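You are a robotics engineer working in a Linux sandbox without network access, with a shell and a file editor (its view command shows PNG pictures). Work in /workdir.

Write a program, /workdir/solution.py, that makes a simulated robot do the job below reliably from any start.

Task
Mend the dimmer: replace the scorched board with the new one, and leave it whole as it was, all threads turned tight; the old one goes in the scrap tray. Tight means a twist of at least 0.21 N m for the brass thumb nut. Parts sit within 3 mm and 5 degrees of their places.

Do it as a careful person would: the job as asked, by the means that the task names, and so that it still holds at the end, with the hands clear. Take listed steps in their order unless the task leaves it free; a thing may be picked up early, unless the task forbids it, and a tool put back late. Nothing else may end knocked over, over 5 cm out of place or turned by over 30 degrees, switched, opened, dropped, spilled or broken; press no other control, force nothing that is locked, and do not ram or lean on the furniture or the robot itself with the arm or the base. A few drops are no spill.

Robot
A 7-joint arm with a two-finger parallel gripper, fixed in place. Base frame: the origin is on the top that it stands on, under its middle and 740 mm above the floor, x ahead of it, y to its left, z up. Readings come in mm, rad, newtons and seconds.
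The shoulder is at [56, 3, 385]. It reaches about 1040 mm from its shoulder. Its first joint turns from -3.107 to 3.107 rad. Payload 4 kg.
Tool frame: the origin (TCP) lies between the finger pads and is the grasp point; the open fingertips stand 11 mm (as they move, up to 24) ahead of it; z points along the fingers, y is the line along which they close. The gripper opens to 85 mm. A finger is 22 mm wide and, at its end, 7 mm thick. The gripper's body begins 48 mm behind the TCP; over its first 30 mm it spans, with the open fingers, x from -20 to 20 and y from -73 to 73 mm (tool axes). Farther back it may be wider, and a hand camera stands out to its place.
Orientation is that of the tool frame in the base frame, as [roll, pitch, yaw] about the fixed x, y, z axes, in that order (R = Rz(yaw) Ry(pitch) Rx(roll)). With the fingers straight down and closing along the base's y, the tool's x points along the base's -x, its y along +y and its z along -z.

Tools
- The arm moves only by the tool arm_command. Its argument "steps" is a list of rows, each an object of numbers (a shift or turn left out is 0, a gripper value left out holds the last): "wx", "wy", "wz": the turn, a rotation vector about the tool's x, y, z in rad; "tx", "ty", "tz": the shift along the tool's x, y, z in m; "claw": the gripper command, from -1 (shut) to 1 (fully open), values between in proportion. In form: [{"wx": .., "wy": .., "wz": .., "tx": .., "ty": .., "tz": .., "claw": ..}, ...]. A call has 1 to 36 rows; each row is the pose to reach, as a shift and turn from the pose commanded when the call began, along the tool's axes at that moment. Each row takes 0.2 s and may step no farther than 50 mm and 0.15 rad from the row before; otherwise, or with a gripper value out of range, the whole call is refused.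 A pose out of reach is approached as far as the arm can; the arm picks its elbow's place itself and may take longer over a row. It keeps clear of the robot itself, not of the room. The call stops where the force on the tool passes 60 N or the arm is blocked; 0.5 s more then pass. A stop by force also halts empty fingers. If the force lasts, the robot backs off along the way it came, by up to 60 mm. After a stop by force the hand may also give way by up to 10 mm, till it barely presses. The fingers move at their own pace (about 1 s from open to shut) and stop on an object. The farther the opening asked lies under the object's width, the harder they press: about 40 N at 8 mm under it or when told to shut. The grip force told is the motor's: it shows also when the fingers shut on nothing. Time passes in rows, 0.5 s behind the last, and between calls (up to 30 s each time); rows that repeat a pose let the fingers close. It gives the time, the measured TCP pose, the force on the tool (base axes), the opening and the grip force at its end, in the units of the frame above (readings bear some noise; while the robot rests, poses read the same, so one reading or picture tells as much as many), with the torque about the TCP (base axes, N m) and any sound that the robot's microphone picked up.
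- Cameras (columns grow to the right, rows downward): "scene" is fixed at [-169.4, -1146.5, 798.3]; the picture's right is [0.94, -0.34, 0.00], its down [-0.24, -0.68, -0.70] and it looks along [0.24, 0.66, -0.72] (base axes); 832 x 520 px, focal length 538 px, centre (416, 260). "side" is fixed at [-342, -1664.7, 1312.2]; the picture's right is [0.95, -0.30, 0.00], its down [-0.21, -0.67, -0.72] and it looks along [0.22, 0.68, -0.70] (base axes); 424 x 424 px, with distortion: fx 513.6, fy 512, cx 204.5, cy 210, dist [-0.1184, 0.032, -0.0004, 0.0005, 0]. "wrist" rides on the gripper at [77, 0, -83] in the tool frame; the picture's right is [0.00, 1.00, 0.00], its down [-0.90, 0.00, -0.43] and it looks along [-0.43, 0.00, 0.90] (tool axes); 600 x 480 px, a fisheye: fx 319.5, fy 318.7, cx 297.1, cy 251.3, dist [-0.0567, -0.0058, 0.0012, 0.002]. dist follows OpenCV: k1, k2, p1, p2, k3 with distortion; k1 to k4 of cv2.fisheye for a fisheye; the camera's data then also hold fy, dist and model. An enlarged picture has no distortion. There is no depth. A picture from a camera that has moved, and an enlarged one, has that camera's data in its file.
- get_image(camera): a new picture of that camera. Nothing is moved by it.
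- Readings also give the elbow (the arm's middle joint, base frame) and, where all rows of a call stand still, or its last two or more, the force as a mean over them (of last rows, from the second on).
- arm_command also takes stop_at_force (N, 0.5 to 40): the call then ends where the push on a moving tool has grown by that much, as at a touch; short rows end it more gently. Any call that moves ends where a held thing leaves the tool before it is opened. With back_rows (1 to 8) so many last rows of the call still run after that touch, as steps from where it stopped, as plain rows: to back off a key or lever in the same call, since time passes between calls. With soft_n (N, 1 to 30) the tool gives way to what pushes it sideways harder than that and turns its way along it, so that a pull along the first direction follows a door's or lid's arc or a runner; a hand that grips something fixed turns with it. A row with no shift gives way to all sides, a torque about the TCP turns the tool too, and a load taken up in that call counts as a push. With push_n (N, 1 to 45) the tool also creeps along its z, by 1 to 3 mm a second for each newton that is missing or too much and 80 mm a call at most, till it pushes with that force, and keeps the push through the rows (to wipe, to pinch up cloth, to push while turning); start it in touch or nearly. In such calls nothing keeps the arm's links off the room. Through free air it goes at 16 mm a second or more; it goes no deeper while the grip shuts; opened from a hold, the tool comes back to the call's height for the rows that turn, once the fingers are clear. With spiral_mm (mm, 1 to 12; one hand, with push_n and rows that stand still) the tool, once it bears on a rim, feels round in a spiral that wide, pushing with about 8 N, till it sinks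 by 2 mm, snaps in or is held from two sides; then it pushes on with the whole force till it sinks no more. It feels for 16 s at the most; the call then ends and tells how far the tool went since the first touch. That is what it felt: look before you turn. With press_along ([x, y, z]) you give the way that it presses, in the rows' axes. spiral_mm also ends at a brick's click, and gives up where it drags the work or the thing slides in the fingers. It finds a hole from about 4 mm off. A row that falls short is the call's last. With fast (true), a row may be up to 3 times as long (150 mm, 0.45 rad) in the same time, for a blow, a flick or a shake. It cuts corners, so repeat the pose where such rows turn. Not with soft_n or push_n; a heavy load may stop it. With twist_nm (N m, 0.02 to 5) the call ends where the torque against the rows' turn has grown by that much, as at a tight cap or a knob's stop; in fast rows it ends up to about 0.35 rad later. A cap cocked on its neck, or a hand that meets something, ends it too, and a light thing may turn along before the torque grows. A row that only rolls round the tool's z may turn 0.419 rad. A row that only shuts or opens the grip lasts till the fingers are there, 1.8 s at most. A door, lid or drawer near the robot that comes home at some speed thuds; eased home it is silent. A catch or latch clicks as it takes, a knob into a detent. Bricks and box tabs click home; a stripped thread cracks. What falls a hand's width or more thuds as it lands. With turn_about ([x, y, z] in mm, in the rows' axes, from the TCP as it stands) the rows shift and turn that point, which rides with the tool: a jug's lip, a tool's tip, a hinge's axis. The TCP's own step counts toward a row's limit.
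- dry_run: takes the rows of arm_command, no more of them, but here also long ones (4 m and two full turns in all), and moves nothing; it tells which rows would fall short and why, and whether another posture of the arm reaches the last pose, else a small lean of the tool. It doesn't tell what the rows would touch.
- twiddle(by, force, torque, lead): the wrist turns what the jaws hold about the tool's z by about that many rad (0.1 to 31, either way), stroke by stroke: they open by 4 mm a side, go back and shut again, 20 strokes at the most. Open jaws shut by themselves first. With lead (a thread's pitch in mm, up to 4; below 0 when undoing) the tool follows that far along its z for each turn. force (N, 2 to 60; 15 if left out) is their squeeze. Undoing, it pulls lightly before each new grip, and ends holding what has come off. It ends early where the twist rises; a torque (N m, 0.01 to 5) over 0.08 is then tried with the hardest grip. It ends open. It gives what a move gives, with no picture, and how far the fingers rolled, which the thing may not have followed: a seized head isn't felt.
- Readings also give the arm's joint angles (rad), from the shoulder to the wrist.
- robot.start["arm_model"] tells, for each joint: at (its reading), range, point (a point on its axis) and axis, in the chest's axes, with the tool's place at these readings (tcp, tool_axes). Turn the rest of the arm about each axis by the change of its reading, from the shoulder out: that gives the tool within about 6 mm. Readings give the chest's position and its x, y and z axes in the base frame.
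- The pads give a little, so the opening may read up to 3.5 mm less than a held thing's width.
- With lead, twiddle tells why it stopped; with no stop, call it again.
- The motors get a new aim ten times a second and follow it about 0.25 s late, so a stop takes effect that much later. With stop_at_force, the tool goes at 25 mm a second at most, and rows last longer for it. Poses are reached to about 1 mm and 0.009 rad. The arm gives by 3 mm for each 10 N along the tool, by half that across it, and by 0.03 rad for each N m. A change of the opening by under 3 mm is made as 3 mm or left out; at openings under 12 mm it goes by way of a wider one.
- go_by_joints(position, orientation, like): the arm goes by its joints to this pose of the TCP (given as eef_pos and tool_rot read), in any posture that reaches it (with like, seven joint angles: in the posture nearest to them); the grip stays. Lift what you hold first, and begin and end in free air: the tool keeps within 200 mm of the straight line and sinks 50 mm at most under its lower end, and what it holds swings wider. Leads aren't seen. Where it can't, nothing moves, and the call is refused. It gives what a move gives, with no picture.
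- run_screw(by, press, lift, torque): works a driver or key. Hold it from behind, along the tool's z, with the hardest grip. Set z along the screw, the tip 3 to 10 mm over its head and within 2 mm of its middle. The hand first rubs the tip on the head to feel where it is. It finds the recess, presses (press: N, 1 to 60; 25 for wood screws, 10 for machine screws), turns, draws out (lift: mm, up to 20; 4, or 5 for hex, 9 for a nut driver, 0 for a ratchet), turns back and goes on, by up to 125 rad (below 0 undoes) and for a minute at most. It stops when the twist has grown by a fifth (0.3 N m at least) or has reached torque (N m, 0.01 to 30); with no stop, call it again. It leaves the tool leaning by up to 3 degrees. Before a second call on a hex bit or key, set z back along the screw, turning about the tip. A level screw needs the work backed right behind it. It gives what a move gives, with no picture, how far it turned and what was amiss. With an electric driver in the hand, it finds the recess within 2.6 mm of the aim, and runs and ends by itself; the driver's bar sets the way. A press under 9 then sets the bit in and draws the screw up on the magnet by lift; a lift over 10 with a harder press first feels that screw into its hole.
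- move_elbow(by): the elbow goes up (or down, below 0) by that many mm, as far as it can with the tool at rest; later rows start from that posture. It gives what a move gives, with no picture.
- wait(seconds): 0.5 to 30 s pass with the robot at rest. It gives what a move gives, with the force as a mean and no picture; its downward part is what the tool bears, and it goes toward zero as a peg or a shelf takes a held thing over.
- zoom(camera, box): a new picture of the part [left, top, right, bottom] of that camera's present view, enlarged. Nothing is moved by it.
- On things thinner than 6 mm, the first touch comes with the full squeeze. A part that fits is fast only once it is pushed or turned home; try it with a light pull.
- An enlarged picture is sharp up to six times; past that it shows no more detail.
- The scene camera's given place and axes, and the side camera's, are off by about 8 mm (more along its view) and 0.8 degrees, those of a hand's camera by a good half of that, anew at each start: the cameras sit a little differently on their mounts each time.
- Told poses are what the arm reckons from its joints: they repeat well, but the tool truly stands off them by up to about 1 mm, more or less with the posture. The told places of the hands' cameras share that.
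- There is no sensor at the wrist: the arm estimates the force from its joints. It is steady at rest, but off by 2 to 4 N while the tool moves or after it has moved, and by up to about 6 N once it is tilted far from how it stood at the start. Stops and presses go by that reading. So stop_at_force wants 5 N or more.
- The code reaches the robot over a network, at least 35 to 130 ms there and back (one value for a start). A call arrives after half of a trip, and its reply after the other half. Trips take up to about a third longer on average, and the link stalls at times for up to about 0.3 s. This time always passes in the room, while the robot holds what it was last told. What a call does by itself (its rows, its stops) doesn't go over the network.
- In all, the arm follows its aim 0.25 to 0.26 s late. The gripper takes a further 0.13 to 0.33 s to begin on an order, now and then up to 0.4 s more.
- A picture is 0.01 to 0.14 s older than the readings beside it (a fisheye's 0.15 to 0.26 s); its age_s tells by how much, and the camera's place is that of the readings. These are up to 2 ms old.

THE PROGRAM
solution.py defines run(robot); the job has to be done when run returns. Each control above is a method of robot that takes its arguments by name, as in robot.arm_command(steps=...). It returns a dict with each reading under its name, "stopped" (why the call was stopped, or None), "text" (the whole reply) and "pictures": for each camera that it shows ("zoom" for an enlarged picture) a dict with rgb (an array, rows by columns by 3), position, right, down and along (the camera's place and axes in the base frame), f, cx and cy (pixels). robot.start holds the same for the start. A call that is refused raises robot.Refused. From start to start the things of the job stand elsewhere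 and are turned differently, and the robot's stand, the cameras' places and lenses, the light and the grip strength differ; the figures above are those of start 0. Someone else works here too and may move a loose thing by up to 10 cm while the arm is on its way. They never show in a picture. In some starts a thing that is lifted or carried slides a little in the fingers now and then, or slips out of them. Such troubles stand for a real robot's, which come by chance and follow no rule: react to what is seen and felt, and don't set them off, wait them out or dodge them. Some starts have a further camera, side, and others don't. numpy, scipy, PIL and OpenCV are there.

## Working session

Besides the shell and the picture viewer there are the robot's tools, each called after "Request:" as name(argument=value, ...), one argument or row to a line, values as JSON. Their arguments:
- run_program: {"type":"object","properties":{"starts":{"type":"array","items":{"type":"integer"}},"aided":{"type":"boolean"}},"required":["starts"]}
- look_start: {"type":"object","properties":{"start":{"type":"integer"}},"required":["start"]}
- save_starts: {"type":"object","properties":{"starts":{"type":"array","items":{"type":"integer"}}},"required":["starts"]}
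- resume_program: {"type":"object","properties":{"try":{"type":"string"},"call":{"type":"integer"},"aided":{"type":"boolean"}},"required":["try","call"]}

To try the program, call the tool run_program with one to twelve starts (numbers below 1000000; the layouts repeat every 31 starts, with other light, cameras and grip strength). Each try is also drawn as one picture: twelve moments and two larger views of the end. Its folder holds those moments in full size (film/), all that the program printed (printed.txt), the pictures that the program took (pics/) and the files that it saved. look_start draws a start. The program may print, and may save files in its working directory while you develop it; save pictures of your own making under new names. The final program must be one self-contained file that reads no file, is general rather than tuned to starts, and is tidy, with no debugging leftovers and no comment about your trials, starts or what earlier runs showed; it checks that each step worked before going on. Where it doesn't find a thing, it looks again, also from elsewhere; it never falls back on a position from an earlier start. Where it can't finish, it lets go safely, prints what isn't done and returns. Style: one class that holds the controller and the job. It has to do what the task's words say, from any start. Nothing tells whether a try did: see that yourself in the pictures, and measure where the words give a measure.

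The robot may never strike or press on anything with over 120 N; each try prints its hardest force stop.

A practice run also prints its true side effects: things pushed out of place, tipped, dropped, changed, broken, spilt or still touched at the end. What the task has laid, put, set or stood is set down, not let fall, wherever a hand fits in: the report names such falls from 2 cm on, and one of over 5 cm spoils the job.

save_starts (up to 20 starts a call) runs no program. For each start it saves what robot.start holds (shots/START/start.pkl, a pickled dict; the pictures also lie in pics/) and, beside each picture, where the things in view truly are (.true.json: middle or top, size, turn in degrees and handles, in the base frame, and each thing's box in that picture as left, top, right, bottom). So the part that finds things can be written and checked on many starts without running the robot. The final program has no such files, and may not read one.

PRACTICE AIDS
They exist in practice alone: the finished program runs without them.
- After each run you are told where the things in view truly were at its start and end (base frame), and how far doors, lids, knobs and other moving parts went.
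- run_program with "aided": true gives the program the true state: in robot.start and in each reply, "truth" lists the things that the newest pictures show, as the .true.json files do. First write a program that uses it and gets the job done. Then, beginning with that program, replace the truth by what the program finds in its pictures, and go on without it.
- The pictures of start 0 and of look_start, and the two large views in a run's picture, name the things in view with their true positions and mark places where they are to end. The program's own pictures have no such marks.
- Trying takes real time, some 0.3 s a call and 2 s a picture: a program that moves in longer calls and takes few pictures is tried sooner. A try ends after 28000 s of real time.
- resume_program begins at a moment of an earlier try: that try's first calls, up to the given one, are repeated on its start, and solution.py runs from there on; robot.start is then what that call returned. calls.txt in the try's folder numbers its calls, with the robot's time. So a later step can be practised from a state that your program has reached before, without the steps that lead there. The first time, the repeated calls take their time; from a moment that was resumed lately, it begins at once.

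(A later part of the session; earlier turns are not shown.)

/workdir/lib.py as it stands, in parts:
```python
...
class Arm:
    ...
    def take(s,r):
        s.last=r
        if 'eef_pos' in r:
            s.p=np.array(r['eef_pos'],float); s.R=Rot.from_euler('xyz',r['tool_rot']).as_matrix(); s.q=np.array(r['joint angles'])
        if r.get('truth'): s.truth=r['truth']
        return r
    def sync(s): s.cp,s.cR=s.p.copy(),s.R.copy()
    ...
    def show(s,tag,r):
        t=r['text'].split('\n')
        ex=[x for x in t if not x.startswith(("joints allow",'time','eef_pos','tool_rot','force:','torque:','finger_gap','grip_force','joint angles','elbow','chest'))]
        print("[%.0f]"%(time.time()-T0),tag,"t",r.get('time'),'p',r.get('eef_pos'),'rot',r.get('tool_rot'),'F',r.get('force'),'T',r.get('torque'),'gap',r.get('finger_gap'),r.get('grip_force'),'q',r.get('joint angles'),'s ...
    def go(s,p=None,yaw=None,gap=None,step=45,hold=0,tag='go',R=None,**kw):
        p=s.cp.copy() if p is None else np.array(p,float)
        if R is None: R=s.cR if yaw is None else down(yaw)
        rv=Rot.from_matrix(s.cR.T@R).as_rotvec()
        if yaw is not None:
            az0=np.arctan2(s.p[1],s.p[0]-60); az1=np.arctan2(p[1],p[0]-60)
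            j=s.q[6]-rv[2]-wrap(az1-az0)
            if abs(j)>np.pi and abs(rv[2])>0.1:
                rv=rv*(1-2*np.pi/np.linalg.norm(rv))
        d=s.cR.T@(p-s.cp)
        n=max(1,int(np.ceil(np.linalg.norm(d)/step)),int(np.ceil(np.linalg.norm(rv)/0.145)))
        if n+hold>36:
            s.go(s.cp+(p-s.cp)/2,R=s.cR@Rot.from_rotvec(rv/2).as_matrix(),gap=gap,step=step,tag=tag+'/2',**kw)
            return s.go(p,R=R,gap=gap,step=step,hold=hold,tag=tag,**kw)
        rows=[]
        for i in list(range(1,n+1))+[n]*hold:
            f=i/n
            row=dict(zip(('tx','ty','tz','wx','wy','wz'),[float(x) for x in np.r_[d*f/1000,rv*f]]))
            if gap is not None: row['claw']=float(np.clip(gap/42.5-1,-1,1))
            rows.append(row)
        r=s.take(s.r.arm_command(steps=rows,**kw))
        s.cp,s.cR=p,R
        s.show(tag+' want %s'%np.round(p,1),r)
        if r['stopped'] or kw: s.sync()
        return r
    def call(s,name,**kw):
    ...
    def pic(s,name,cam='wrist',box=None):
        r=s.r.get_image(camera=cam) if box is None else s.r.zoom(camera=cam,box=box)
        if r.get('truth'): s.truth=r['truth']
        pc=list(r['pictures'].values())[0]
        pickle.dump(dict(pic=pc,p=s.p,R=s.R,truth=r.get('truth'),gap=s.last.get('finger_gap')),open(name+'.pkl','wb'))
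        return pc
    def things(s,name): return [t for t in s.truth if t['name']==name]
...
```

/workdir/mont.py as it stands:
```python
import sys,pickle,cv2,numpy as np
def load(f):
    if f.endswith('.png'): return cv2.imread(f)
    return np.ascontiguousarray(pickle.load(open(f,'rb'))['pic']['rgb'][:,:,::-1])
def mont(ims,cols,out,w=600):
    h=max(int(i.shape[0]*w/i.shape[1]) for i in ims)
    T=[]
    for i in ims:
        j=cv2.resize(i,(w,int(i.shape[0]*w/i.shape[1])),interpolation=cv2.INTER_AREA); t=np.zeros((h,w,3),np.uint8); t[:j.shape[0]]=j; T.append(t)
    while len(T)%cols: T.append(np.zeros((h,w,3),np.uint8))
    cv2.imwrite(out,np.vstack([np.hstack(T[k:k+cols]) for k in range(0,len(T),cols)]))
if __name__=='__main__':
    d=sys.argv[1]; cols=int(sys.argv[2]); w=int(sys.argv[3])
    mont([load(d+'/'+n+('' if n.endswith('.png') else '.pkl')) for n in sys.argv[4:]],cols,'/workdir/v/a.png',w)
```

Request:
run_program(
  starts=[23],
  aided=true,
)

```text
start 23: the program ran to its end; ended at 18 s after 10 calls; force stops 0; side effects: none; picture: runs/009_start23/film.png
truly, at the start (base frame, mm): dimmer chassis middle [411.0, 43.0, 57.0], turned 18.0 degrees; new board middle [171.0, -72.0, 24.0], turned -76.0 degrees; vented cover middle [411.0, 43.0, 72.0], turned 18.0 degrees; brass thumb nut middle [321.0, 14.0, 103.0], turned 18.0 degrees; brass thumb nut middle [500.0, 72.0, 103.0], turned 18.0 degrees; scrap top [754.0, -32.0, 4.0], turned 9.0 degrees; leaflet middle [469.0, 321.0, 133.0], turned 5.0 degrees
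truly, at the end (base frame, mm): dimmer chassis middle [411.0, 43.0, 57.0], turned 18.0 degrees; new board middle [171.0, -72.0, 24.0], turned -76.0 degrees; vented cover middle [411.0, 43.0, 72.0], turned 18.0 degrees; brass thumb nut middle [321.0, 14.0, 103.0], turned 18.0 degrees; brass thumb nut middle [500.0, 72.0, 103.0], turned 18.0 degrees; scrap top [754.0, -32.0, 4.0], turned 9.0 degrees; scrap tray middle [754.0, -32.0, 13.0], turned 9.0 degrees
[2] go want [420.   0. 350.] t 5.0 p [419.9, -0.4, 350.6] rot [-3.136, -0.002, -0.002] F [-1.0, 0.1, 1.0] T [-0.02, -0.25, 0.29] gap 85.2 0.1 q [0.511, 0.199, 0.627, 1.859, -0.136, 1.124, 0.164] stop None [] []
[ 785.904 -147.609  221.318]
[3] go want [550. -50. 300.] t 7.5 p [550.6, -50.1, 299.7] rot [3.142, -0.003, 1.145] F [-0.2, -1.7, 0.3] T [-0.01, -0.12, 0.25] gap 85.2 0.0 q [0.117, 0.536, 0.353, 1.515, -0.201, 1.126, 1.421] stop None [] []
[4] go want [ 785.9 -147.6  221.3] t 10.2 p [786.0, -147.5, 221.6] rot [2.304, -0.004, 1.138] F [2.0, 0.4, -0.2] T [0.09, -0.18, -0.05] gap 45.1 0.1 q [0.131, 0.862, 0.389, 1.599, -0.241, -0.073, 1.391] stop None ['mean force: [2.0, 0.19, -0.41]'] []
[6] go want [ 785.9 -147.6  221.3] t 13.3 p [786.5, -147.8, 221.7] rot [3.142, -0.838, -0.429] F [1.5, -0.1, 0.6] T [0.05, -0.04, 0.17] gap 45.1 0.1 q [0.021, 0.843, 0.204, 1.592, -1.018, -0.147, 0.688] stop None [] []
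[8] go want [ 785.9 -147.6  221.3] t 15.6 p [786.5, -147.7, 221.6] rot [3.142, -0.838, -0.428] F [1.5, 0.0, 0.4] T [0.05, -0.05, 0.16] gap 85.2 0.1 q [0.021, 0.843, 0.206, 1.592, -1.018, -0.147, 0.689] stop None ['mean force: [1.44, 0.08, 0.45]'] []
[9] go want [ 785.9 -147.6  221.3] t 18.3 p [786.5, -147.7, 221.5] rot [3.142, -0.838, -0.428] F [1.4, 0.0, 0.4] T [0.04, -0.06, 0.18] gap 19.9 0.2 q [0.021, 0.843, 0.204, 1.592, -1.018, -0.147, 0.689] stop None ['mean force: [1.45, 0.08, 0.41]'] []
```

```bash
cd /workdir; cat > grid.py <<'EOF'
import pickle,cv2,numpy as np,sys
from mont import mont
ims=[]
for n,ax in (('h0',0),('h1',1),('h2',1)):
    d=pickle.load(open('runs/009_start23/'+n+'.pkl','rb'));c=d['pic'];im=np.ascontiguousarray(c['rgb'][:,:,::-1]);im=np.clip(im*1.5,0,255).astype(np.uint8)
    im=cv2.resize(im,None,fx=2,fy=2,interpolation=cv2.INTER_CUBIC)
    def pr(t):
        v=d['p']+d['R']@np.array(t,float)-c['position'];return (int(2*(c['cx']+c['f']*v@c['right']/(v@c['along']))),int(2*(c['cy']+c['f']*v@c['down']/(v@c['along']))))
    e=np.eye(3)[ax]
    for u in range(-120,121,20):
        cv2.line(im,pr(e*u+[0,0,40]),pr(e*u+[0,0,-320]),(0,255,255) if u==0 else (255,128,0),1);cv2.putText(im,str(u),pr(e*u+[0,0,50]),0,0.45,(0,0,255),1)
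    for z in range(-320,41,20):
        cv2.line(im,pr(e*-120+[0,0,z]),pr(e*120+[0,0,z]),(0,255,255) if z==0 else (255,128,0),1);cv2.putText(im,str(z),pr(e*125+[0,0,z]),0,0.45,(0,0,255),1)
    ims.append(im[:,500:1180])
cv2.imwrite('v/a.png',np.hstack(ims))
EOF
python3 grid.py
```

```text
(no output)
```

View /workdir/v/a.png

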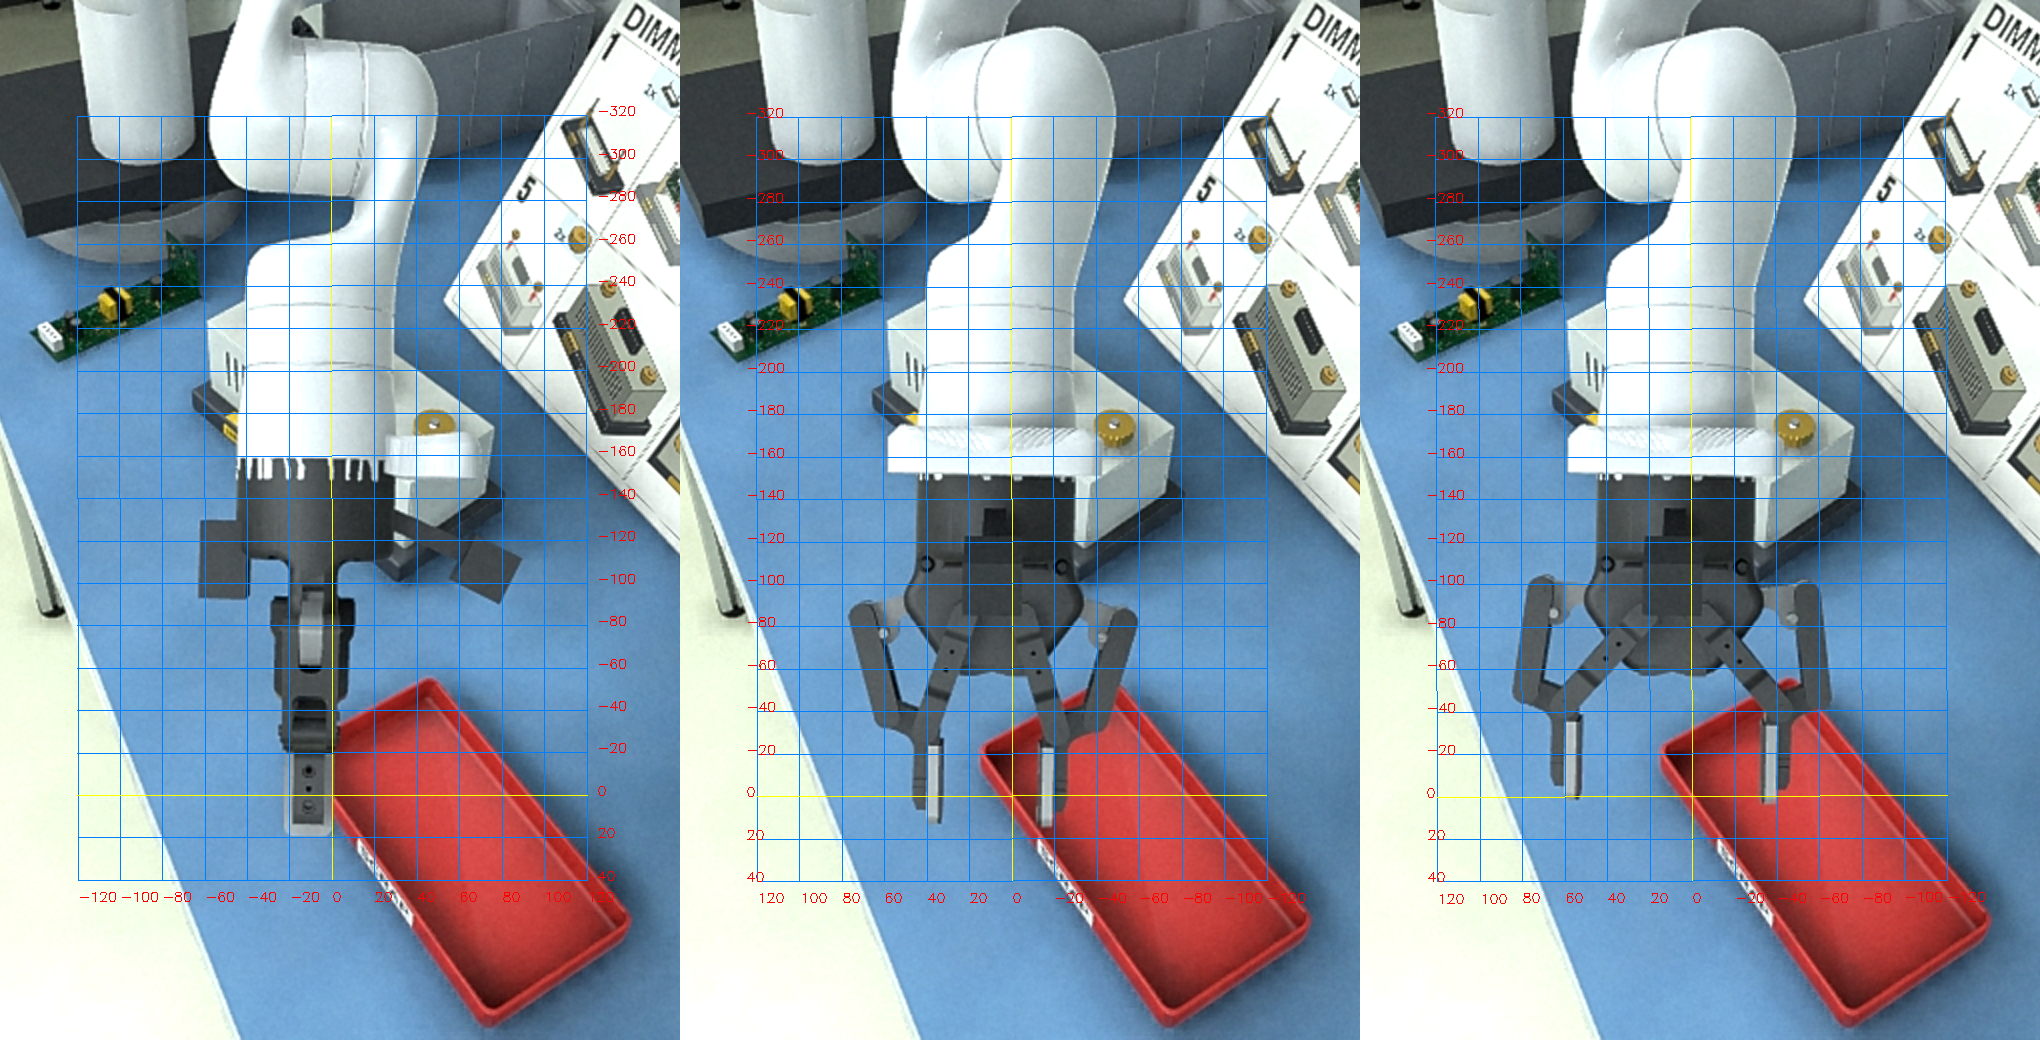

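```bash
cd /workdir; python3 - <<'EOF'
s=open('lib.py').read()
s=s.replace("""        if r['stopped'] or kw: s.sync()
""","""        if r['stopped']:
            u=p-p0; L=np.linalg.norm(u)
            if L>0: s.cp=p0+u*np.clip((s.p-p0)@u/L**2,0,1)
""").replace("        rows=[]\n","        rows=[]; p0=s.cp.copy()\n")
s=s.replace("""ex,list(r.get('pictures',{})))""","""[e[:90] for e in ex if not e.startswith('stopped in')])""").replace("'stop',r.get('stopped'),","'stop',str(r.get('stopped'))[:50],")
s+='''
def roll_rows(a0,a1,z,gap,rate=0.41):
    n=max(1,int(np.ceil(abs(a1-a0)/rate)))
    return [dict(wz=float(a0+(a1-a0)*i/n),tz=z/1000,claw=gap/42.5-1) for i in range(1,n+1)]
def rows(a,rs,tag='rows',**kw):
    r=a.take(a.r.arm_command(steps=rs,**kw)); a.show(tag,r)
    l=rs[-1]
    if r['stopped']: a.sync()
    else:
        a.cp=a.cp+a.cR@np.array([l.get(k,0) for k in('tx','ty','tz')])*1000; a.cR=a.cR@Rot.from_rotvec([l.get(k,0) for k in('wx','wy','wz')]).as_matrix()
    return r
def near(a,name,p):
    return min(a.things(name),key=lambda t:np.linalg.norm(np.array(t['centre'][:2])-p[:2]))
'''
open('lib.py','w').write(s)
EOF
cat > solution.py <<'EOF'
import sys,os; sys.path.insert(0,'/workdir')
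from lib import *
def unscrew(a,n):
    az=np.arctan2(n[1],n[0]-60)
    a.go([n[0],n[1],170],az-2.3,gap=42)
    a.go([n[0],n[1],121.5],step=20)
    for k in range(14):
        rows(a,[dict(claw=-1)]+roll_rows(0,-4.6,0,0),'turn')
        if k>=8:
            p=a.cp.copy()
            r=a.go(p+[0,0,6],step=2,stop_at_force=6,tag='pull')
            if not r['stopped']: return
            a.go(p)
        rows(a,[dict(claw=38/42.5-1),dict(claw=38/42.5-1,tz=-0.0009)]+roll_rows(0,4.6,-0.9,38),'back')
        if k%3==0 or k>7: a.pic('t'); print(near(a,'brass thumb nut',n))
def put(a,p,yaw,z,gap=45):
    a.go([p[0],p[1],a.cp[2]],yaw)
    a.go([p[0],p[1],z+12])
    a.go([p[0],p[1],z-10],step=5,stop_at_force=6)
    a.go(gap=gap,hold=1)
    a.go([p[0],p[1],200])
def run(robot):
    a=Arm(robot)
    yaw=np.radians(-29)
    a.go([398,60,300],yaw)
    for n,s in (([316,106],[330,-90]),([480,14],[420,-95])):
        unscrew(a,np.array(n,float))
        a.go([n[0],n[1],175],step=20)
        put(a,s,yaw,27)
    a.go([398,60,200],yaw)
    a.go([398,60,124],yaw,step=25)
    a.go(gap=0,hold=1)
    a.go([398,60,160],step=10)
    a.go([398,60,250],step=25)
    put(a,[690,-30],np.radians(-6),100)
    a.go([398,60,200],yaw)
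    a.go([398,60,102],yaw,step=25)
    a.go(gap=0,hold=1)
    a.go([398,60,130],step=8)
    a.go([398,60,200],step=25)
    put(a,[560,230],np.radians(-9),24)
    a.go([398,60,200],yaw,gap=42)
    a.go([398,60,64],yaw,step=25)
    a.pic('b0',box=[130,60,470,400])
    a.go(gap=0,hold=1)
    a.go([398,60,80],step=5)
    a.pic('b1',box=[130,60,470,400]); a.pic('b1w')
    a.go([398,60,200],step=25)
    put(a,[735,123],np.radians(-6),38)
    a.pic('b2',box=[130,60,470,400])
    a.go([398,60,170],yaw+np.pi/2)
    a.pic('c0',box=[130,100,470,340])
    a.go([398,60,170],yaw)
    a.pic('c1',box=[130,60,470,400])
    print(a.truth)
EOF
```

```text
(no output)
```

Request:
run_program(
  starts=[4],
  aided=true,
)

```text
start 4: the program ran to its end; ended at 252 s after 97 calls; force stops 0; side effects: none; picture: runs/010_start4/film.png
truly, at the start (base frame, mm): dimmer chassis middle [398.0, 60.0, 57.0], turned -29.0 degrees; new board middle [182.0, 117.0, 24.0], turned -93.0 degrees; vented cover middle [398.0, 60.0, 72.0], turned -29.0 degrees; brass thumb nut middle [316.0, 106.0, 103.0], turned -29.0 degrees; brass thumb nut middle [480.0, 14.0, 103.0], turned -29.0 degrees; scrap top [735.0, 123.0, 4.0], turned -6.0 degrees
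truly, at the end (base frame, mm): dimmer chassis middle [398.0, 60.0, 57.0], turned -29.0 degrees; new board middle [182.0, 117.0, 24.0], turned -93.0 degrees; orange retaining bar middle [560.0, 230.0, 6.0], turned -9.0 degrees; vented cover middle [690.0, -30.0, 48.0], turned -6.0 degrees; brass thumb nut middle [331.0, -90.0, 8.0], turned 2.0 degrees; brass thumb nut middle [421.0, -95.0, 8.0], turned 26.0 degrees; scorched board middle [735.0, 123.0, 28.0], turned -6.0 degrees; scrap top [735.0, 123.0, 4.0], turned -6.0 degrees; leaflet middle [371.0, 397.0, 133.0], turned -9.0 degrees; scrap tray middle [735.0, 123.0, 13.0], turned -6.0 degrees
12, -0.332] stop None []
[184] go want [735. 123.  28.] t 243.9 p [735.4, 122.4, 37.8] rot [3.14, 0.002, -0.105] F [-0.8, 0.4, 1.8] T [-0.01, -0.14, -0.13] gap 24.1 32.7 q [0.147, 1.321, -0.105, 0.723, 0.115, 1.103, -0.33] stop stopped in row 5: the force on the tool changed by []
[185] go want [735.  123.   37.8] t 245.4 p [735.4, 122.4, 37.8] rot [3.14, 0.002, -0.105] F [-0.9, -0.3, 1.2] T [0.04, -0.15, -0.17] gap 45.2 0.0 q [0.147, 1.321, -0.105, 0.724, 0.115, 1.103, -0.33] stop None ['mean force: [-0.88, -0.14, 1.31]']
[186] go want [735. 123. 200.] t 246.8 p [734.7, 122.9, 200.2] rot [-3.141, 0.002, -0.105] F [-2.6, -0.5, 0.3] T [0.02, -0.3, -0.06] gap 45.2 0.0 q [0.148, 1.121, -0.106, 0.646, 0.098, 1.382, -0.319] stop None []
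[188] go want [398.  60. 170.] t 249.4 p [398.0, 59.6, 170.0] rot [3.14, -0.004, 1.065] F [-0.9, 2.2, 0.9] T [-0.32, -0.06, -0.01] gap 45.2 0.1 q [-0.138, 0.527, -0.412, 2.161, 0.41, 0.524, 0.482] stop None []
[190] go want [398.  60. 170.] t 252.2 p [398.3, 59.8, 170.0] rot [3.142, 0.003, -0.51] F [-2.4, 1.1, 0.3] T [-0.19, -0.32, -0.03] gap 45.2 0.1 q [0.195, 0.485, 0.035, 2.168, -0.04, 0.492, -0.641] stop None []
[{'name': 'dimmer chassis', 'centre': [398.0, 60.0, 57.0], 'size': [250.0, 116.0, 113.0], 'yaw': -29.0, 'tilt': 0, 'foot_top_z': [0.0, 113.0]}, {'name': 'new board', 'centre': [182.0, 117.0, 24.0], 'size': [150.0, 50.0, 49.0], 'yaw': -93.0, 'tilt': 0, 'foot_top_z': [0.0, 49.0]}, {'name': 'orange retaining bar', 'centre': [560.0, 230.0, 6.0], 'size': [210.0, 24.0, 12.0], 'yaw': -9.0, 'tilt': 0, 'foot_top_z': [0.0, 12.0]}, {'name': 'vented cover', 'centre': [690.0, -30.0, 48.0], 'size': [230.0, 86.0, 95.0], 'yaw': -6.0, 'tilt': 0, 'foot_top_z': [0.0, 95.0]}, {'name': 'brass thumb nut', 'centre': [331.0, -90.0, 8.0], 'size': [30.0, 30.0, 16.0], 'yaw': 2.0, 'tilt': 0, 'foot_top_z': [0.0, 16.0]}, {'name': 'brass thumb nut', 'centre': [421.0, -95.0, 8.0], 'size': [30.0, 30.0, 16.0], 'yaw': 26.0, 'tilt': 0, 'foot_top_z': [0.0, 16.0]}, {'name': 'scorched board', 'centre': [735.0, 123.0, 28.0], 'size': [150.0, 50.0, 49.0], 'yaw': -6.0, 'tilt': 0, 'foot_top_z': [4.0, 53.0]}, {'name': 'scrap', 'top': [735.0, 123.0, 4.0], 'size': [204.0, 104.0], 'yaw': -6.0}, {'name': 'leaflet', 'centre': [371.0, 397.0, 133.0], 'size': [420.0, 193.0, 265.0], 'yaw': -9.0, 'tilt': 0, 'foot_top_z': [0.0, 265.0]}, {'name': 'scrap tray', 'centre': [735.0, 123.0, 13.0], 'size': [210.0, 110.0, 25.0], 'yaw': -6.0, 'tilt': 0, 'foot_top_z': [0.0, 25.0]}]
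```

```bash
cd /workdir; cut -c1-250 runs/010_start4/printed.txt | head -44 | sed 's/rot \[[^]]*\]//; s/stop None//'; tail -1 runs/010_start4/calls.txt
```

```text
[2] go want [398.  60. 300.] t 4.4 p [397.7, 59.7, 300.5]  F [-0.9, 0.8, 1.8] T [-0.12, -0.06, 0.06] gap 85.2 0.1 q [-0.141, 0.241, -0.377, 1.976, 0.108, 0.948, -0.794]  []
[3] go want [316. 106. 170.] t 7.0 p [315.8, 106.0, 169.5]  F [-2.5, -0.1, 2.3] T [-0.05, -0.34, -0.11] gap 42.0 0.1 q [0.389, 0.401, -0.002, 2.37, 0.009, 0.374, -2.311]  []
[4] go want [316.  106.  121.5] t 8.1 p [316.1, 105.8, 121.0]  F [-1.9, 1.3, 2.7] T [-0.26, -0.33, 0.0] gap 42.0 0.1 q [0.391, 0.564, 0.003, 2.405, -0.003, 0.178, -2.295]  []
[10] turn t 12.9 p [315.5, 105.8, 122.1]  F [-7.3, -0.6, 4.3] T [-0.22, -0.24, -0.17] gap 29.2 32.6 q [-0.4, 1.065, -1.264, 2.386, 1.405, 1.011, 0.836]  []
[12] back t 17.6 p [316.0, 106.0, 122.3]  F [-2.2, -0.7, 0.9] T [0.09, -0.28, 0.06] gap 38.0 0.0 q [0.496, 0.559, 0.14, 2.417, -0.408, 0.183, -1.888]  []
{'name': 'brass thumb nut', 'centre': [316.0, 106.0, 104.0], 'size': [30.0, 30.0, 16.0], 'yaw': -127.0, 'tilt': 0, 'foot_top_z': [96.0, 112.0]}
[19] turn t 22.0 p [315.6, 105.7, 123.1]  F [-4.9, -2.7, 6.0] T [-0.1, -0.07, 0.02] gap 29.2 32.7 q [-0.354, 0.939, -1.126, 2.386, 1.365, 0.841, 0.89]  []
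[23] back t 27.0 p [316.1, 105.6, 122.7]  F [-3.1, -1.5, 0.7] T [0.1, -0.36, -0.16] gap 38.0 0.0 q [0.564, 0.56, 0.227, 2.416, -0.581, 0.211, -1.71]  []
[27] turn t 31.3 p [316.0, 105.6, 123.6]  F [-5.7, -2.3, 0.5] T [-0.14, -0.28, -0.17] gap 29.6 32.6 q [-0.326, 0.888, -1.061, 2.381, 1.333, 0.771, 0.929]  []
[29] back t 35.9 p [316.2, 105.7, 124.4]  F [-0.6, -0.8, 0.2] T [0.07, 0.03, -0.03] gap 38.4 0.1 q [0.557, 0.555, 0.225, 2.421, -0.595, 0.209, -1.695]  []
[34] turn t 40.2 p [315.4, 106.0, 125.2]  F [-4.2, -4.0, 3.1] T [0.05, -0.1, 0.0] gap 30.0 32.7 q [-0.281, 0.819, -0.969, 2.384, 1.293, 0.677, 0.97]  []
[36] back t 44.8 p [315.8, 105.8, 124.9]  F [0.0, 1.0, 1.3] T [-0.18, -0.08, -0.09] gap 38.7 0.0 q [0.62, 0.559, 0.307, 2.417, -0.714, 0.244, -1.571]  []
{'name': 'brass thumb nut', 'centre': [316.0, 106.0, 107.0], 'size': [30.0, 30.0, 16.0], 'yaw': -54.0, 'tilt': 0, 'foot_top_z': [99.0, 115.0]}
[42] turn t 48.9 p [316.2, 105.2, 125.9]  F [-5.2, -3.1, 5.6] T [0.01, -0.26, -0.1] gap 29.6 32.9 q [-0.257, 0.785, -0.92, 2.384, 1.267, 0.632, 1.002]  []
[44] back t 53.5 p [316.5, 106.1, 125.9]  F [-1.3, 0.9, 0.4] T [-0.23, -0.15, -0.1] gap 38.4 0.1 q [0.618, 0.555, 0.304, 2.421, -0.721, 0.241, -1.566]  []
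[48] turn t 57.6 p [316.0, 105.5, 126.8]  F [-5.1, -1.1, 4.8] T [-0.19, -0.21, -0.04] gap 29.2 32.5 q [-0.255, 0.782, -0.923, 2.384, 1.267, 0.635, 1.0]  []
[51] back t 62.2 p [316.4, 106.0, 126.8]  F [-1.9, 0.4, 2.3] T [-0.14, -0.2, -0.08] gap 38.0 0.2 q [0.625, 0.553, 0.311, 2.421, -0.714, 0.244, -1.569]  []
[56] turn t 66.4 p [315.9, 105.6, 127.6]  F [-4.9, -0.9, 5.2] T [-0.22, -0.13, -0.08] gap 29.2 32.9 q [-0.262, 0.784, -0.93, 2.382, 1.257, 0.639, 1.009]  []
[58] back t 71.1 p [316.2, 106.2, 128.3]  F [-2.1, -0.3, 0.1] T [0.01, -0.14, -0.05] gap 38.0 0.0 q [0.646, 0.55, 0.337, 2.414, -0.705, 0.265, -1.583]  []
{'name': 'brass thumb nut', 'centre': [316.0, 106.0, 110.0], 'size': [30.0, 30.0, 16.0], 'yaw': 17.0, 'tilt': 0, 'foot_top_z': [102.0, 118.0]}
[64] turn t 75.3 p [315.7, 105.7, 128.8]  F [-2.6, -2.0, 4.8] T [-0.21, 0.06, -0.14] gap 29.6 32.9 q [-0.258, 0.777, -0.93, 2.386, 1.26, 0.635, 1.002]  []
[66] back t 79.9 p [316.8, 106.4, 129.0]  F [-1.0, -0.7, -0.8] T [0.27, -0.22, -0.11] gap 38.4 0.1 q [0.637, 0.546, 0.332, 2.416, -0.712, 0.265, -1.571]  []
[70] turn t 83.9 p [316.5, 105.5, 129.3]  F [-2.4, -0.2, 3.4] T [-0.23, -0.28, -0.06] gap 30.0 33.2 q [-0.267, 0.78, -0.935, 2.386, 1.26, 0.639, 1.0]  []
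[71] pull want [316.  106.  134.7] t 85.0 p [316.2, 106.2, 134.8]  F [-3.1, -0.1, -1.5] T [-0.04, -0.38, -0.15] gap 30.0 33.6 q [-0.279, 0.766, -0.956, 2.381, 1.223, 0.649, 1.031]  []
[73] go want [316. 106. 175.] t 86.2 p [316.3, 105.8, 174.7]  F [-1.7, 1.3, -0.9] T [-0.29, -0.08, -0.08] gap 30.0 33.5 q [-0.389, 0.686, -1.108, 2.344, 1.012, 0.735, 1.211]  []
[76] go want [330. -90. 175.] t 91.3 p [330.4, -90.1, 174.8]  F [-0.8, 1.7, 0.1] T [-0.2, -0.01, -0.17] gap 30.0 33.3 q [-0.548, 0.415, -0.283, 2.335, 0.278, 0.422, -0.473]  []
[78] go want [330. -90.  39.] t 92.7 p [329.2, -90.1, 38.6]  F [-2.4, 0.0, 0.9] T [-0.25, -0.34, -0.14] gap 30.0 32.9 q [-0.284, 0.855, 0.058, 2.395, 0.389, -0.113, -0.569]  []
[79] go want [330. -90.  17.] t 94.2 p [330.0, -90.0, 26.6]  F [-0.1, 0.6, 0.7] T [-0.17, -0.01, -0.02] gap 30.0 33.0 q [-0.271, 0.897, 0.072, 2.388, 0.38, -0.152, -0.564] stop stopped in row 5: the force on the tool changed 
[79] go want [330.  -90.   26.6] t 95.8 p [330.0, -90.0, 26.6]  F [-0.3, 0.6, 0.8] T [-0.19, 0.01, -0.03] gap 44.9 0.0 q [-0.271, 0.897, 0.073, 2.388, 0.38, -0.152, -0.564]  ['mean force: [-0.28, 0.58, 0.7]']
[80] go want [330. -90. 200.] t 97.3 p [329.7, -89.2, 199.9]  F [-2.8, 0.8, 1.1] T [-0.17, -0.43, -0.06] gap 44.9 0.0 q [-0.588, 0.342, -0.33, 2.309, 0.225, 0.518, -0.422]  []
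[81] go want [480.  14. 170.] t 100.4 p [480.5, 14.1, 169.9]  F [-1.7, 0.3, 1.6] T [-0.02, -0.26, -0.1] gap 41.6 0.1 q [0.171, 0.599, 0.202, 1.92, -0.192, 0.646, -2.122]  []
[82] go want [480.   14.  121.5] t 101.6 p [480.1, 13.8, 121.6]  F [-1.5, 0.2, 0.9] T [-0.26, -0.18, -0.05] gap 41.6 0.0 q [0.147, 0.7, 0.171, 1.948, -0.23, 0.515, -2.084]  []
[87] turn t 106.5 p [479.8, 13.8, 122.2]  F [-5.0, 2.0, 1.1] T [-0.32, -0.12, -0.01] gap 29.2 32.5 q [-0.663, 1.145, -1.216, 1.923, 1.258, 1.119, 1.222]  []
[89] back t 111.5 p [480.2, 13.7, 122.1]  F [-1.2, 0.9, 1.3] T [-0.38, -0.25, -0.12] gap 38.0 0.0 q [0.307, 0.721, 0.4, 1.96, -0.499, 0.557, -1.838]  []
{'name': 'brass thumb nut', 'centre': [480.0, 14.0, 104.0], 'size': [30.0, 30.0, 16.0], 'yaw': -124.0, 'tilt': 0, 'foot_top_z': [96.0, 112.0]}
[96] turn t 116.3 p [479.8, 14.0, 122.9]  F [-5.2, 0.9, 1.8] T [0.02, 0.04, -0.24] gap 29.6 33.0 q [-0.599, 1.012, -1.037, 1.92, 1.122, 0.946, 1.325]  []
[99] back t 121.8 p [480.1, 13.7, 122.8]  F [0.1, 0.6, 0.9] T [-0.3, -0.07, -0.06] gap 38.4 0.1 q [0.375, 0.735, 0.499, 1.965, -0.609, 0.59, -1.74]  []
[104] turn t 126.5 p [479.6, 13.9, 123.9]  F [-6.2, 0.1, 3.1] T [0.14, -0.22, -0.28] gap 30.0 32.7 q [-0.557, 0.948, -0.935, 1.923, 1.038, 0.859, 1.388]  []
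[107] back t 132.0 p [480.6, 14.0, 124.5]  F [-1.7, -0.2, 0.0] T [-0.07, -0.19, -0.18] gap 38.7 0.1 q [0.436, 0.759, 0.6, 1.958, -0.702, 0.648, -1.655]  []
[111] turn t 136.8 p [480.0, 13.4, 124.9]  F [-6.2, 0.0, 2.7] T [-0.21, -0.21, -0.14] gap 29.6 32.8 q [-0.541, 0.929, -0.908, 1.923, 1.016, 0.838, 1.4]  []
[114] back t 142.3 p [480.4, 13.6, 125.0]  F [-1.7, 1.3, 0.5] T [-0.35, -0.12, -0.01] gap 38.4 0.1 q [0.492, 0.78, 0.688, 1.965, -0.787, 0.681, -1.576]  []
{'name': 'brass thumb nut', 'centre': [480.0, 14.0, 107.0], 'size': [30.0, 30.0, 16.0], 'yaw': -51.0, 'tilt': 0, 'foot_top_z': [99.0, 115.0]}
[120] turn t 147.1 p [479.4, 13.9, 125.8]  F [-4.7, -0.3, 4.1] T [-0.03, -0.01, 0.01] gap 29.2 32.7 q [-0.529, 0.911, -0.883, 1.927, 0.997, 0.819, 1.412]  []
[122] back t 152.2 p [480.6, 13.5, 125.7]  F [-1.7, 1.5, 0.6] T [-0.3, -0.17, -0.02] gap 38.0 0.1 q [0.522, 0.796, 0.737, 1.965, -0.826, 0.71, -1.539]  []
97 252.3 s zoom
```

```bash
cd /workdir; cut -c1-200 runs/010_start4/printed.txt | tail -14 | head -7; python3 mont.py runs/010_start4 3 600 b0 b1 b1w b2 c0 c1
```

```text
[173] go want [560. 230. 200.] t 230.0 p [559.7, 229.5, 200.7] rot [-3.14, 0.0, -0.155] F [-2.3, -0.5, 0.8] T [0.04, -0.52, -0.15] gap 44.9 0.1 q [0.347, 0.771, -0.141, 1.407, 0.119, 0.97, -0.672] sto
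[174] go want [398.  60. 200.] t 231.9 p [397.9, 59.3, 200.3] rot [-3.14, 0.003, -0.503] F [-1.5, 1.0, 1.8] T [-0.17, -0.24, -0.01] gap 42.0 0.1 q [0.122, 0.414, -0.061, 2.136, 0.038, 0.595, -0.712] s
[174] go want [398.  60.  64.] t 233.7 p [398.1, 59.6, 63.6] rot [3.14, 0.004, -0.51] F [-0.6, 0.4, 1.6] T [-0.16, -0.09, -0.01] gap 42.0 0.2 q [0.161, 0.782, -0.012, 2.206, 0.051, 0.159, -0.73] stop 
[177] go want [398.  60.  64.] t 235.3 p [398.2, 59.6, 64.0] rot [3.14, 0.004, -0.51] F [-2.7, 0.2, 2.2] T [-0.05, -0.4, 0.01] gap 24.1 32.9 q [0.161, 0.78, -0.012, 2.206, 0.051, 0.157, -0.73] stop No
[178] go want [398.  60.  80.] t 236.6 p [398.5, 60.1, 80.2] rot [-3.142, 0.002, -0.51] F [-2.4, -0.9, 0.5] T [-0.02, -0.28, -0.35] gap 24.1 33.1 q [0.159, 0.733, -0.016, 2.208, 0.049, 0.204, -0.728] 
[181] go want [398.  60. 200.] t 238.3 p [397.9, 59.8, 200.6] rot [-3.142, 0.002, -0.51] F [-0.9, 0.4, 0.6] T [-0.15, -0.15, -0.16] gap 24.1 32.9 q [0.11, 0.414, -0.079, 2.136, 0.054, 0.595, -0.737] s
[182] go want [735. 123. 200.] t 240.8 p [735.5, 122.5, 199.6] rot [3.138, 0.0, -0.105] F [-2.3, 0.0, 0.4] T [-0.09, -0.36, -0.04] gap 24.1 32.0 q [0.145, 1.122, -0.124, 0.644, 0.117, 1.381, -0.326] s
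```

View /workdir/v/a.png

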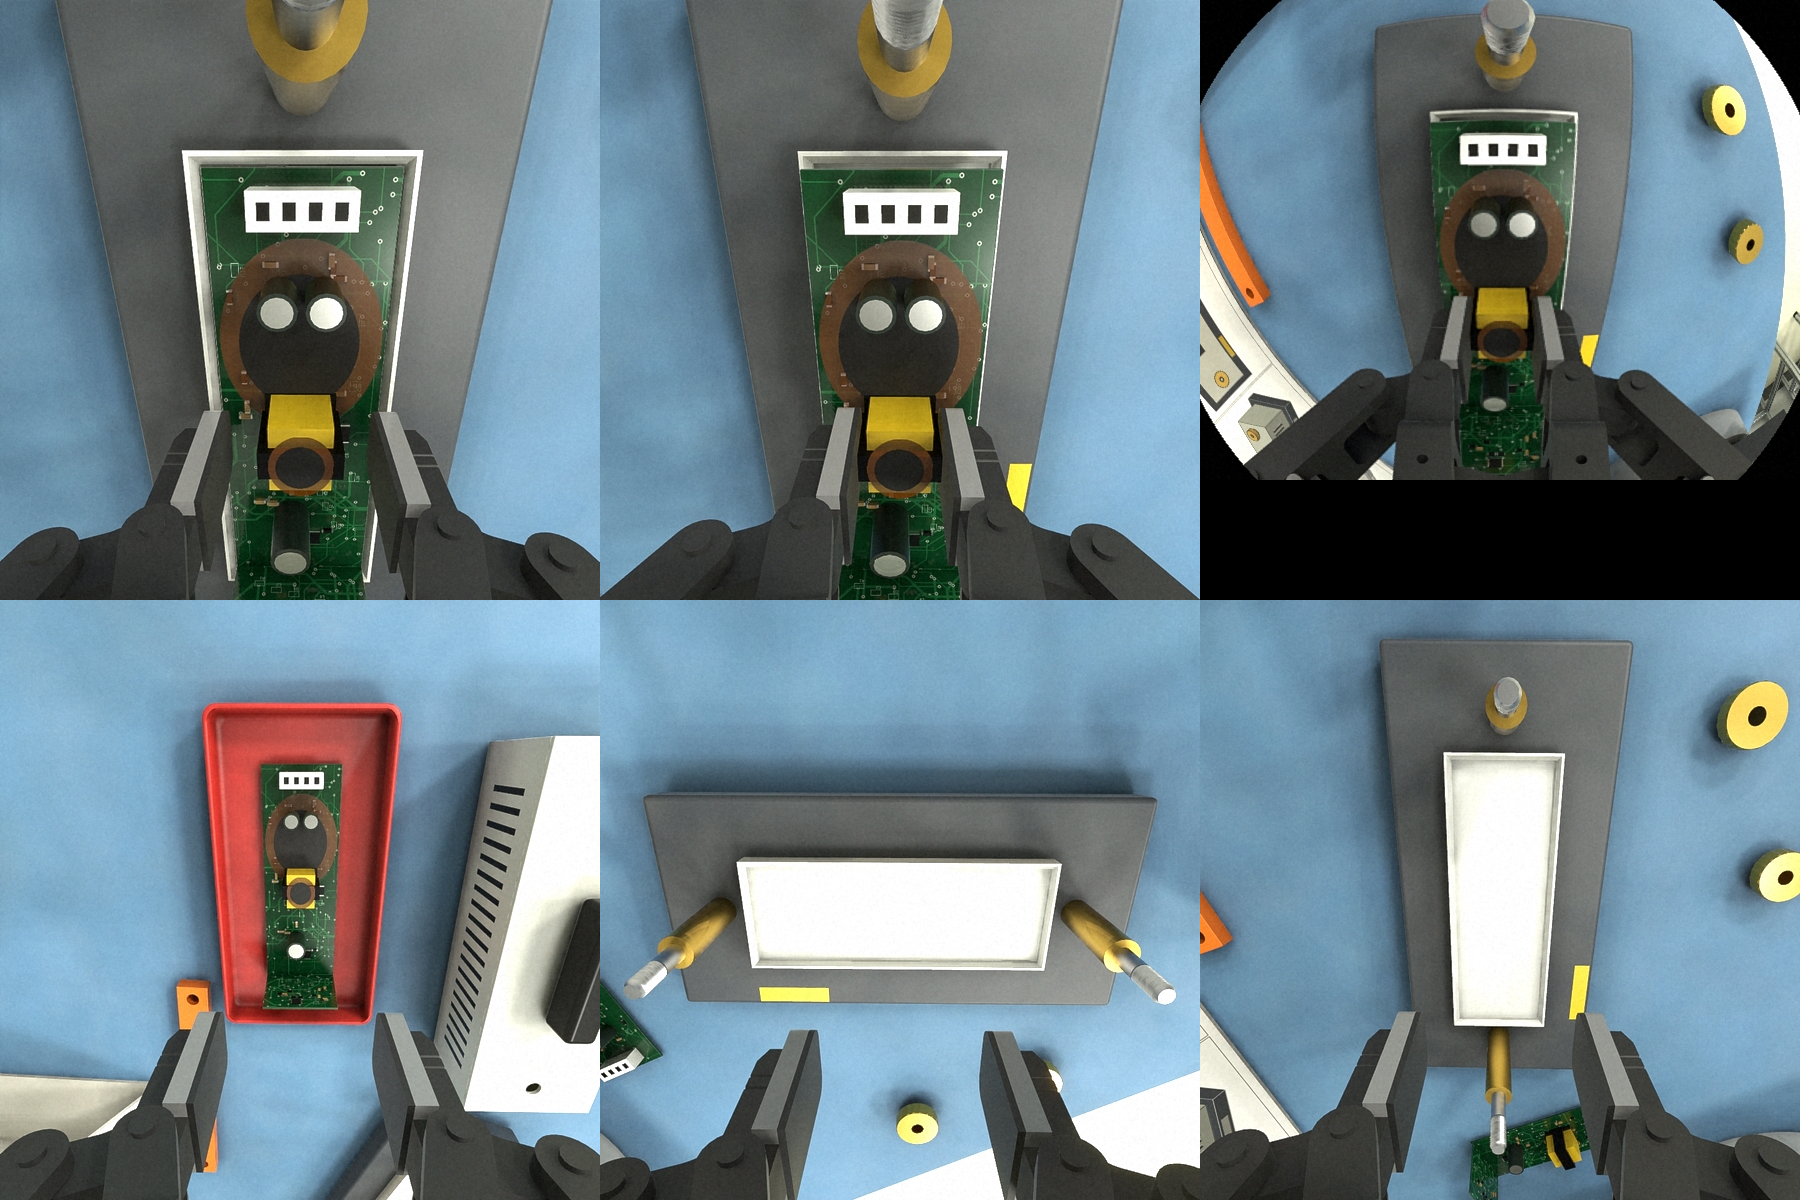

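```bash
cd /workdir; cat > vis.py <<'EOF'
import cv2, numpy as np
from scipy.optimize import least_squares
from scipy.spatial.transform import Rotation

def frame(p=(0,0,0), turn=(0,0,0)):
    T=np.eye(4); T[:3,:3]=Rotation.from_rotvec(turn).as_matrix(); T[:3,3]=p; return T
def flat(x,y,z,yaw): return frame((x,y,z),(0,0,yaw))
def carry(T,P): return np.asarray(P,float)@T[:3,:3].T+T[:3,3]
def nudge(T,d): return T@frame(d[:3],d[3:])
def heading(T): return np.arctan2(T[1,0],T[0,0])
inv=np.linalg.inv
class View:
    def __init__(s,pic,mount=np.zeros(6)):
        s.pic=pic; s.rgb=pic['rgb'].astype(np.float32)
        s.told=np.eye(4); s.told[:3,:3]=Rotation.from_matrix(np.c_[pic['right'],pic['down'],pic['along']]).as_matrix(); s.told[:3,3]=pic['position']
        s.set_mount(mount); s.smooth=cv2.GaussianBlur(s.rgb,(0,0),0.9)
    def set_mount(s,m): s.pose=nudge(s.told,m); s.eye=s.pose[:3,3]
    def project(s,P):
        c=(P-s.eye)@s.pose[:3,:3]; z=np.maximum(c[...,2],1e-3); xy=c[...,:2]/z[...,None]; p=s.pic
        r=np.maximum(np.linalg.norm(xy,axis=-1),1e-9)
        if p.get('model')=='fisheye':
            t=np.arctan(r); xy=xy*(t*np.polyval([*p['dist'][::-1],1],t*t)/r)[...,None]
        return xy*[p['f'],p.get('fy',p['f'])]+[p['cx']-.5,p['cy']-.5]
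    def inside(s,uv,m=0):
        h,w=s.rgb.shape[:2]; return (uv[...,0]>m)&(uv[...,0]<w-1-m)&(uv[...,1]>m)&(uv[...,1]<h-1-m)
def line(a,b,step=3.,trim=1.5):
    a,b=np.array(a,float),np.array(b,float); L=np.linalg.norm(b-a); t=(b-a)/L
    s=np.linspace(trim,L-trim,max(2,int(L/step))); return np.c_[a+s[:,None]*t,np.tile(t,(len(s),1))]
def rect(x,y,z,l,w,step=3.,trim=1.5):
    c=[(x+i*l/2,y+j*w/2,z) for i,j in((1,-1),(1,1),(-1,1),(-1,-1),(1,-1))]
    return np.vstack([line(a,b,step,trim) for a,b in zip(c,c[1:])])
def ring(x,y,z,d,n=24):
    a=np.arange(n)*2*np.pi/n; return np.c_[x+d/2*np.cos(a),y+d/2*np.sin(a),np.full(n,z),-np.sin(a),np.cos(a),np.zeros(n)]
def edges_near(v,T,E,reach,colour=None):
    P=carry(T,E[:,:3]); uv=v.project(P); t=v.project(carry(T,E[:,:3]+.2*E[:,3:6]))-uv
    t/=np.linalg.norm(t,axis=1)[:,None]+1e-9; n=np.c_[t[:,1],-t[:,0]]
    mm=((P-v.eye)@v.pose[:3,2])/v.pic['f']
    k=int(np.clip(reach/np.median(mm),3,70))+2; s=np.arange(-k,k+1)
    g=(uv[:,None,None]+n[:,None,None]*s[None,:,None,None]+t[:,None,None]*np.arange(-2,3)[None,None,:,None]).astype(np.float32).reshape(len(P),-1,2)
    prof=cv2.remap(v.smooth,g,None,cv2.INTER_LINEAR,borderMode=cv2.BORDER_REPLICATE).reshape(len(P),len(s),5,3).mean(2)
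    d=(prof[:,2:]-prof[:,:-2])/2; r=np.linalg.norm(d,axis=2)
    l,m,h=r[:,:-2],r[:,1:-1],r[:,2:]
    pk=(m>l)&(m>=h)&(m>2.0)&v.inside(uv,3)[:,None]
    off=s[2:-2]+0.5*(l-h)/np.minimum(l-2*m+h,-1e-6)
    st=np.where(pk,m/(m+6),0); o=np.argsort(-st,axis=1)[:,:5]
    return uv,n,mm,np.take_along_axis(off,o,1)*mm[:,None],np.take_along_axis(st,o,1)
def fit(v,T,E,sig,reach=6.,ret=False):
    sig=np.array(sig,float); T0=T; tot=np.zeros(6)
    for it,rc in enumerate((reach,2.,1.)):
        uv,n,mm,off,st=edges_near(v,T,E,rc*1.3)
        J=np.stack([((v.project(carry(nudge(T,e*h),E[:,:3]))-uv)*n).sum(1)*mm/h for e,h in zip(np.eye(6),[.1]*3+[.001]*3)],1)
        d=np.zeros(6)
        if it==0:
            lever=np.abs(J).max(0); ax=[np.linspace(-1,1,13)*min(reach/lever[i],2.5*sig[i]) if i in np.argsort(-sig*lever)[:3] else [0] for i in range(6)]
            G=np.stack(np.meshgrid(*ax),-1).reshape(-1,6); w=reach/6
            sc=(st[None]*np.exp(-.5*((off[None]-(G@J.T)[:,:,None])/w)**2)).max(2).sum(1); d=G[sc.argmax()]
        for w in ((reach/6,reach/6,reach/9,.5) if it==0 else (.5,.4,.3,.3)):
            w=max(w,.6*np.median(mm))
            e=off-(J@d)[:,None]; a=st*np.exp(-.5*(e/w)**2); j=a.argmax(1); i=np.arange(len(j)); W=a[i,j]/.4**2
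            d=d+np.linalg.solve(J.T@(J*W[:,None])+np.diag(1/sig**2),J.T@(W*e[i,j])-(tot+d)/sig**2)
        tot+=d; T=nudge(T,d)
    good=(st[i,j]>0)&(np.abs(e[i,j])<max(.5,1.2*np.median(mm)))
    q=good.sum()/max(1,v.inside(uv,3).sum())
    if ret: return T,q,(E[good,:3],(uv+n*(off[i,j]/mm)[:,None])[good],n[good]*mm[good,None]),good
    return T,q
def draw(v,T,E,good=None,scale=1.5):
    im=cv2.resize(np.ascontiguousarray(v.pic['rgb'][:,:,::-1]),None,fx=scale,fy=scale,interpolation=cv2.INTER_CUBIC)
    for k,u in enumerate(v.project(carry(T,E[:,:3]))):
        if np.abs(u).max()<5000: cv2.circle(im,tuple(int(x) for x in ((u+.5)*scale-.5)*16),16,(255,0,255) if good is None or good[k] else (0,0,255),-1,cv2.LINE_AA,4)
    return im
EOF
cat > t1.py <<'EOF'
from vis import *
import pickle
from mont import mont
L=lambda f:pickle.load(open('runs/'+f+'.pkl','rb'))
E=np.vstack([rect(0,0,95,230,86),ring(94,0,111,30),ring(-94,0,111,30)])
T=flat(398,60,0,np.radians(-29))
vs=[View(L('004_start4/z%d'%i)['pic']) for i in range(6)]
obs=[];ims=[]
for v in vs:
    T1,q,o,g=fit(v,T,E,[8,8,5,.01,.01,.02],10,True); obs.append(o); print(np.round(T1[:3,3],2),np.degrees(heading(T1)),q)
def res(x,k=len(vs)):
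    out=[]
    for v,(P,uv,n) in list(zip(vs,obs))[:k]:
        v.set_mount(x[:6]); out.append(((v.project(carry(nudge(T,x[6:12]),P))-uv)*n).sum(1))
    return out
for k in (4,6):
    r=least_squares(lambda x:np.r_[np.concatenate(res(x,k)),x[8]/1,x[9:11]/.002],np.zeros(12),x_scale=[1,1,1,.003,.003,.003]*2,loss='soft_l1',f_scale=.3)
    print(np.round(r.x,4),[round(float(np.std(e)),2) for e in res(r.x)])
    for v in vs:
        T1,q=fit(v,T,E,[8,8,1,.003,.003,.02],5); print(np.round(T1[:3,3],2),np.degrees(heading(T1)).round(2),q)
EOF
python3 t1.py
```

```text
[402.57  57.57   3.59] -29.123656649072498 0.95703125
[401.18  57.3    3.82] -29.196144321859816 0.93359375
[393.39  55.79   3.05] -29.106260803872402 0.96875
[392.03  63.07   3.41] -29.33293455316 0.8984375
[394.29  57.04   3.17] -29.423960156930544 0.8289473684210527
[394.24  57.53   3.23] -29.739672682713945 0.6790123456790124
[-1.67307e+01 -1.58750e+00  3.57180e+00 -7.90000e-03  7.74000e-02
 -2.03900e-01 -1.43890e+00 -1.00010e+00  3.63000e-02  1.70000e-03
  2.90000e-03  2.14800e-01] [0.19, 0.27, 0.24, 0.22, 15.04, 15.71]
[3.9678e+02 6.4930e+01 1.2000e-01] -27.27 0.23828125
[396.62  59.8   -0.56] -28.2 0.2890625
[402.79  61.27   0.74] -29.64 0.2890625
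[394.57  59.76   0.74] -28.42 0.33984375
[397.71  61.89  -1.03] -28.07 0.3815789473684211
[396.15  60.51  -1.34] -28.83 0.5128205128205128
[ 7.1100e-01 -2.9833e+00  2.7485e+00 -5.2000e-03 -1.9200e-02 -4.1000e-03
 -1.4181e+00 -7.6470e-01  4.0700e-02  2.4000e-03  1.0000e-03 -7.0000e-03] [0.23, 0.31, 0.25, 0.22, 0.38, 0.32]
[3.9641e+02 6.0240e+01 1.5000e-01] -29.33 0.96875
[396.49  59.77   0.4 ] -29.42 0.9296875
[ 3.9588e+02  6.0140e+01 -2.4000e-01] -29.36 0.96484375
[3.9648e+02 6.0230e+01 7.0000e-02] -29.53 0.90234375
[3.9678e+02 5.9510e+01 3.0000e-02] -29.52 0.8026315789473685
[ 3.9657e+02  5.9660e+01 -1.0000e-01] -29.31 0.6419753086419753
```

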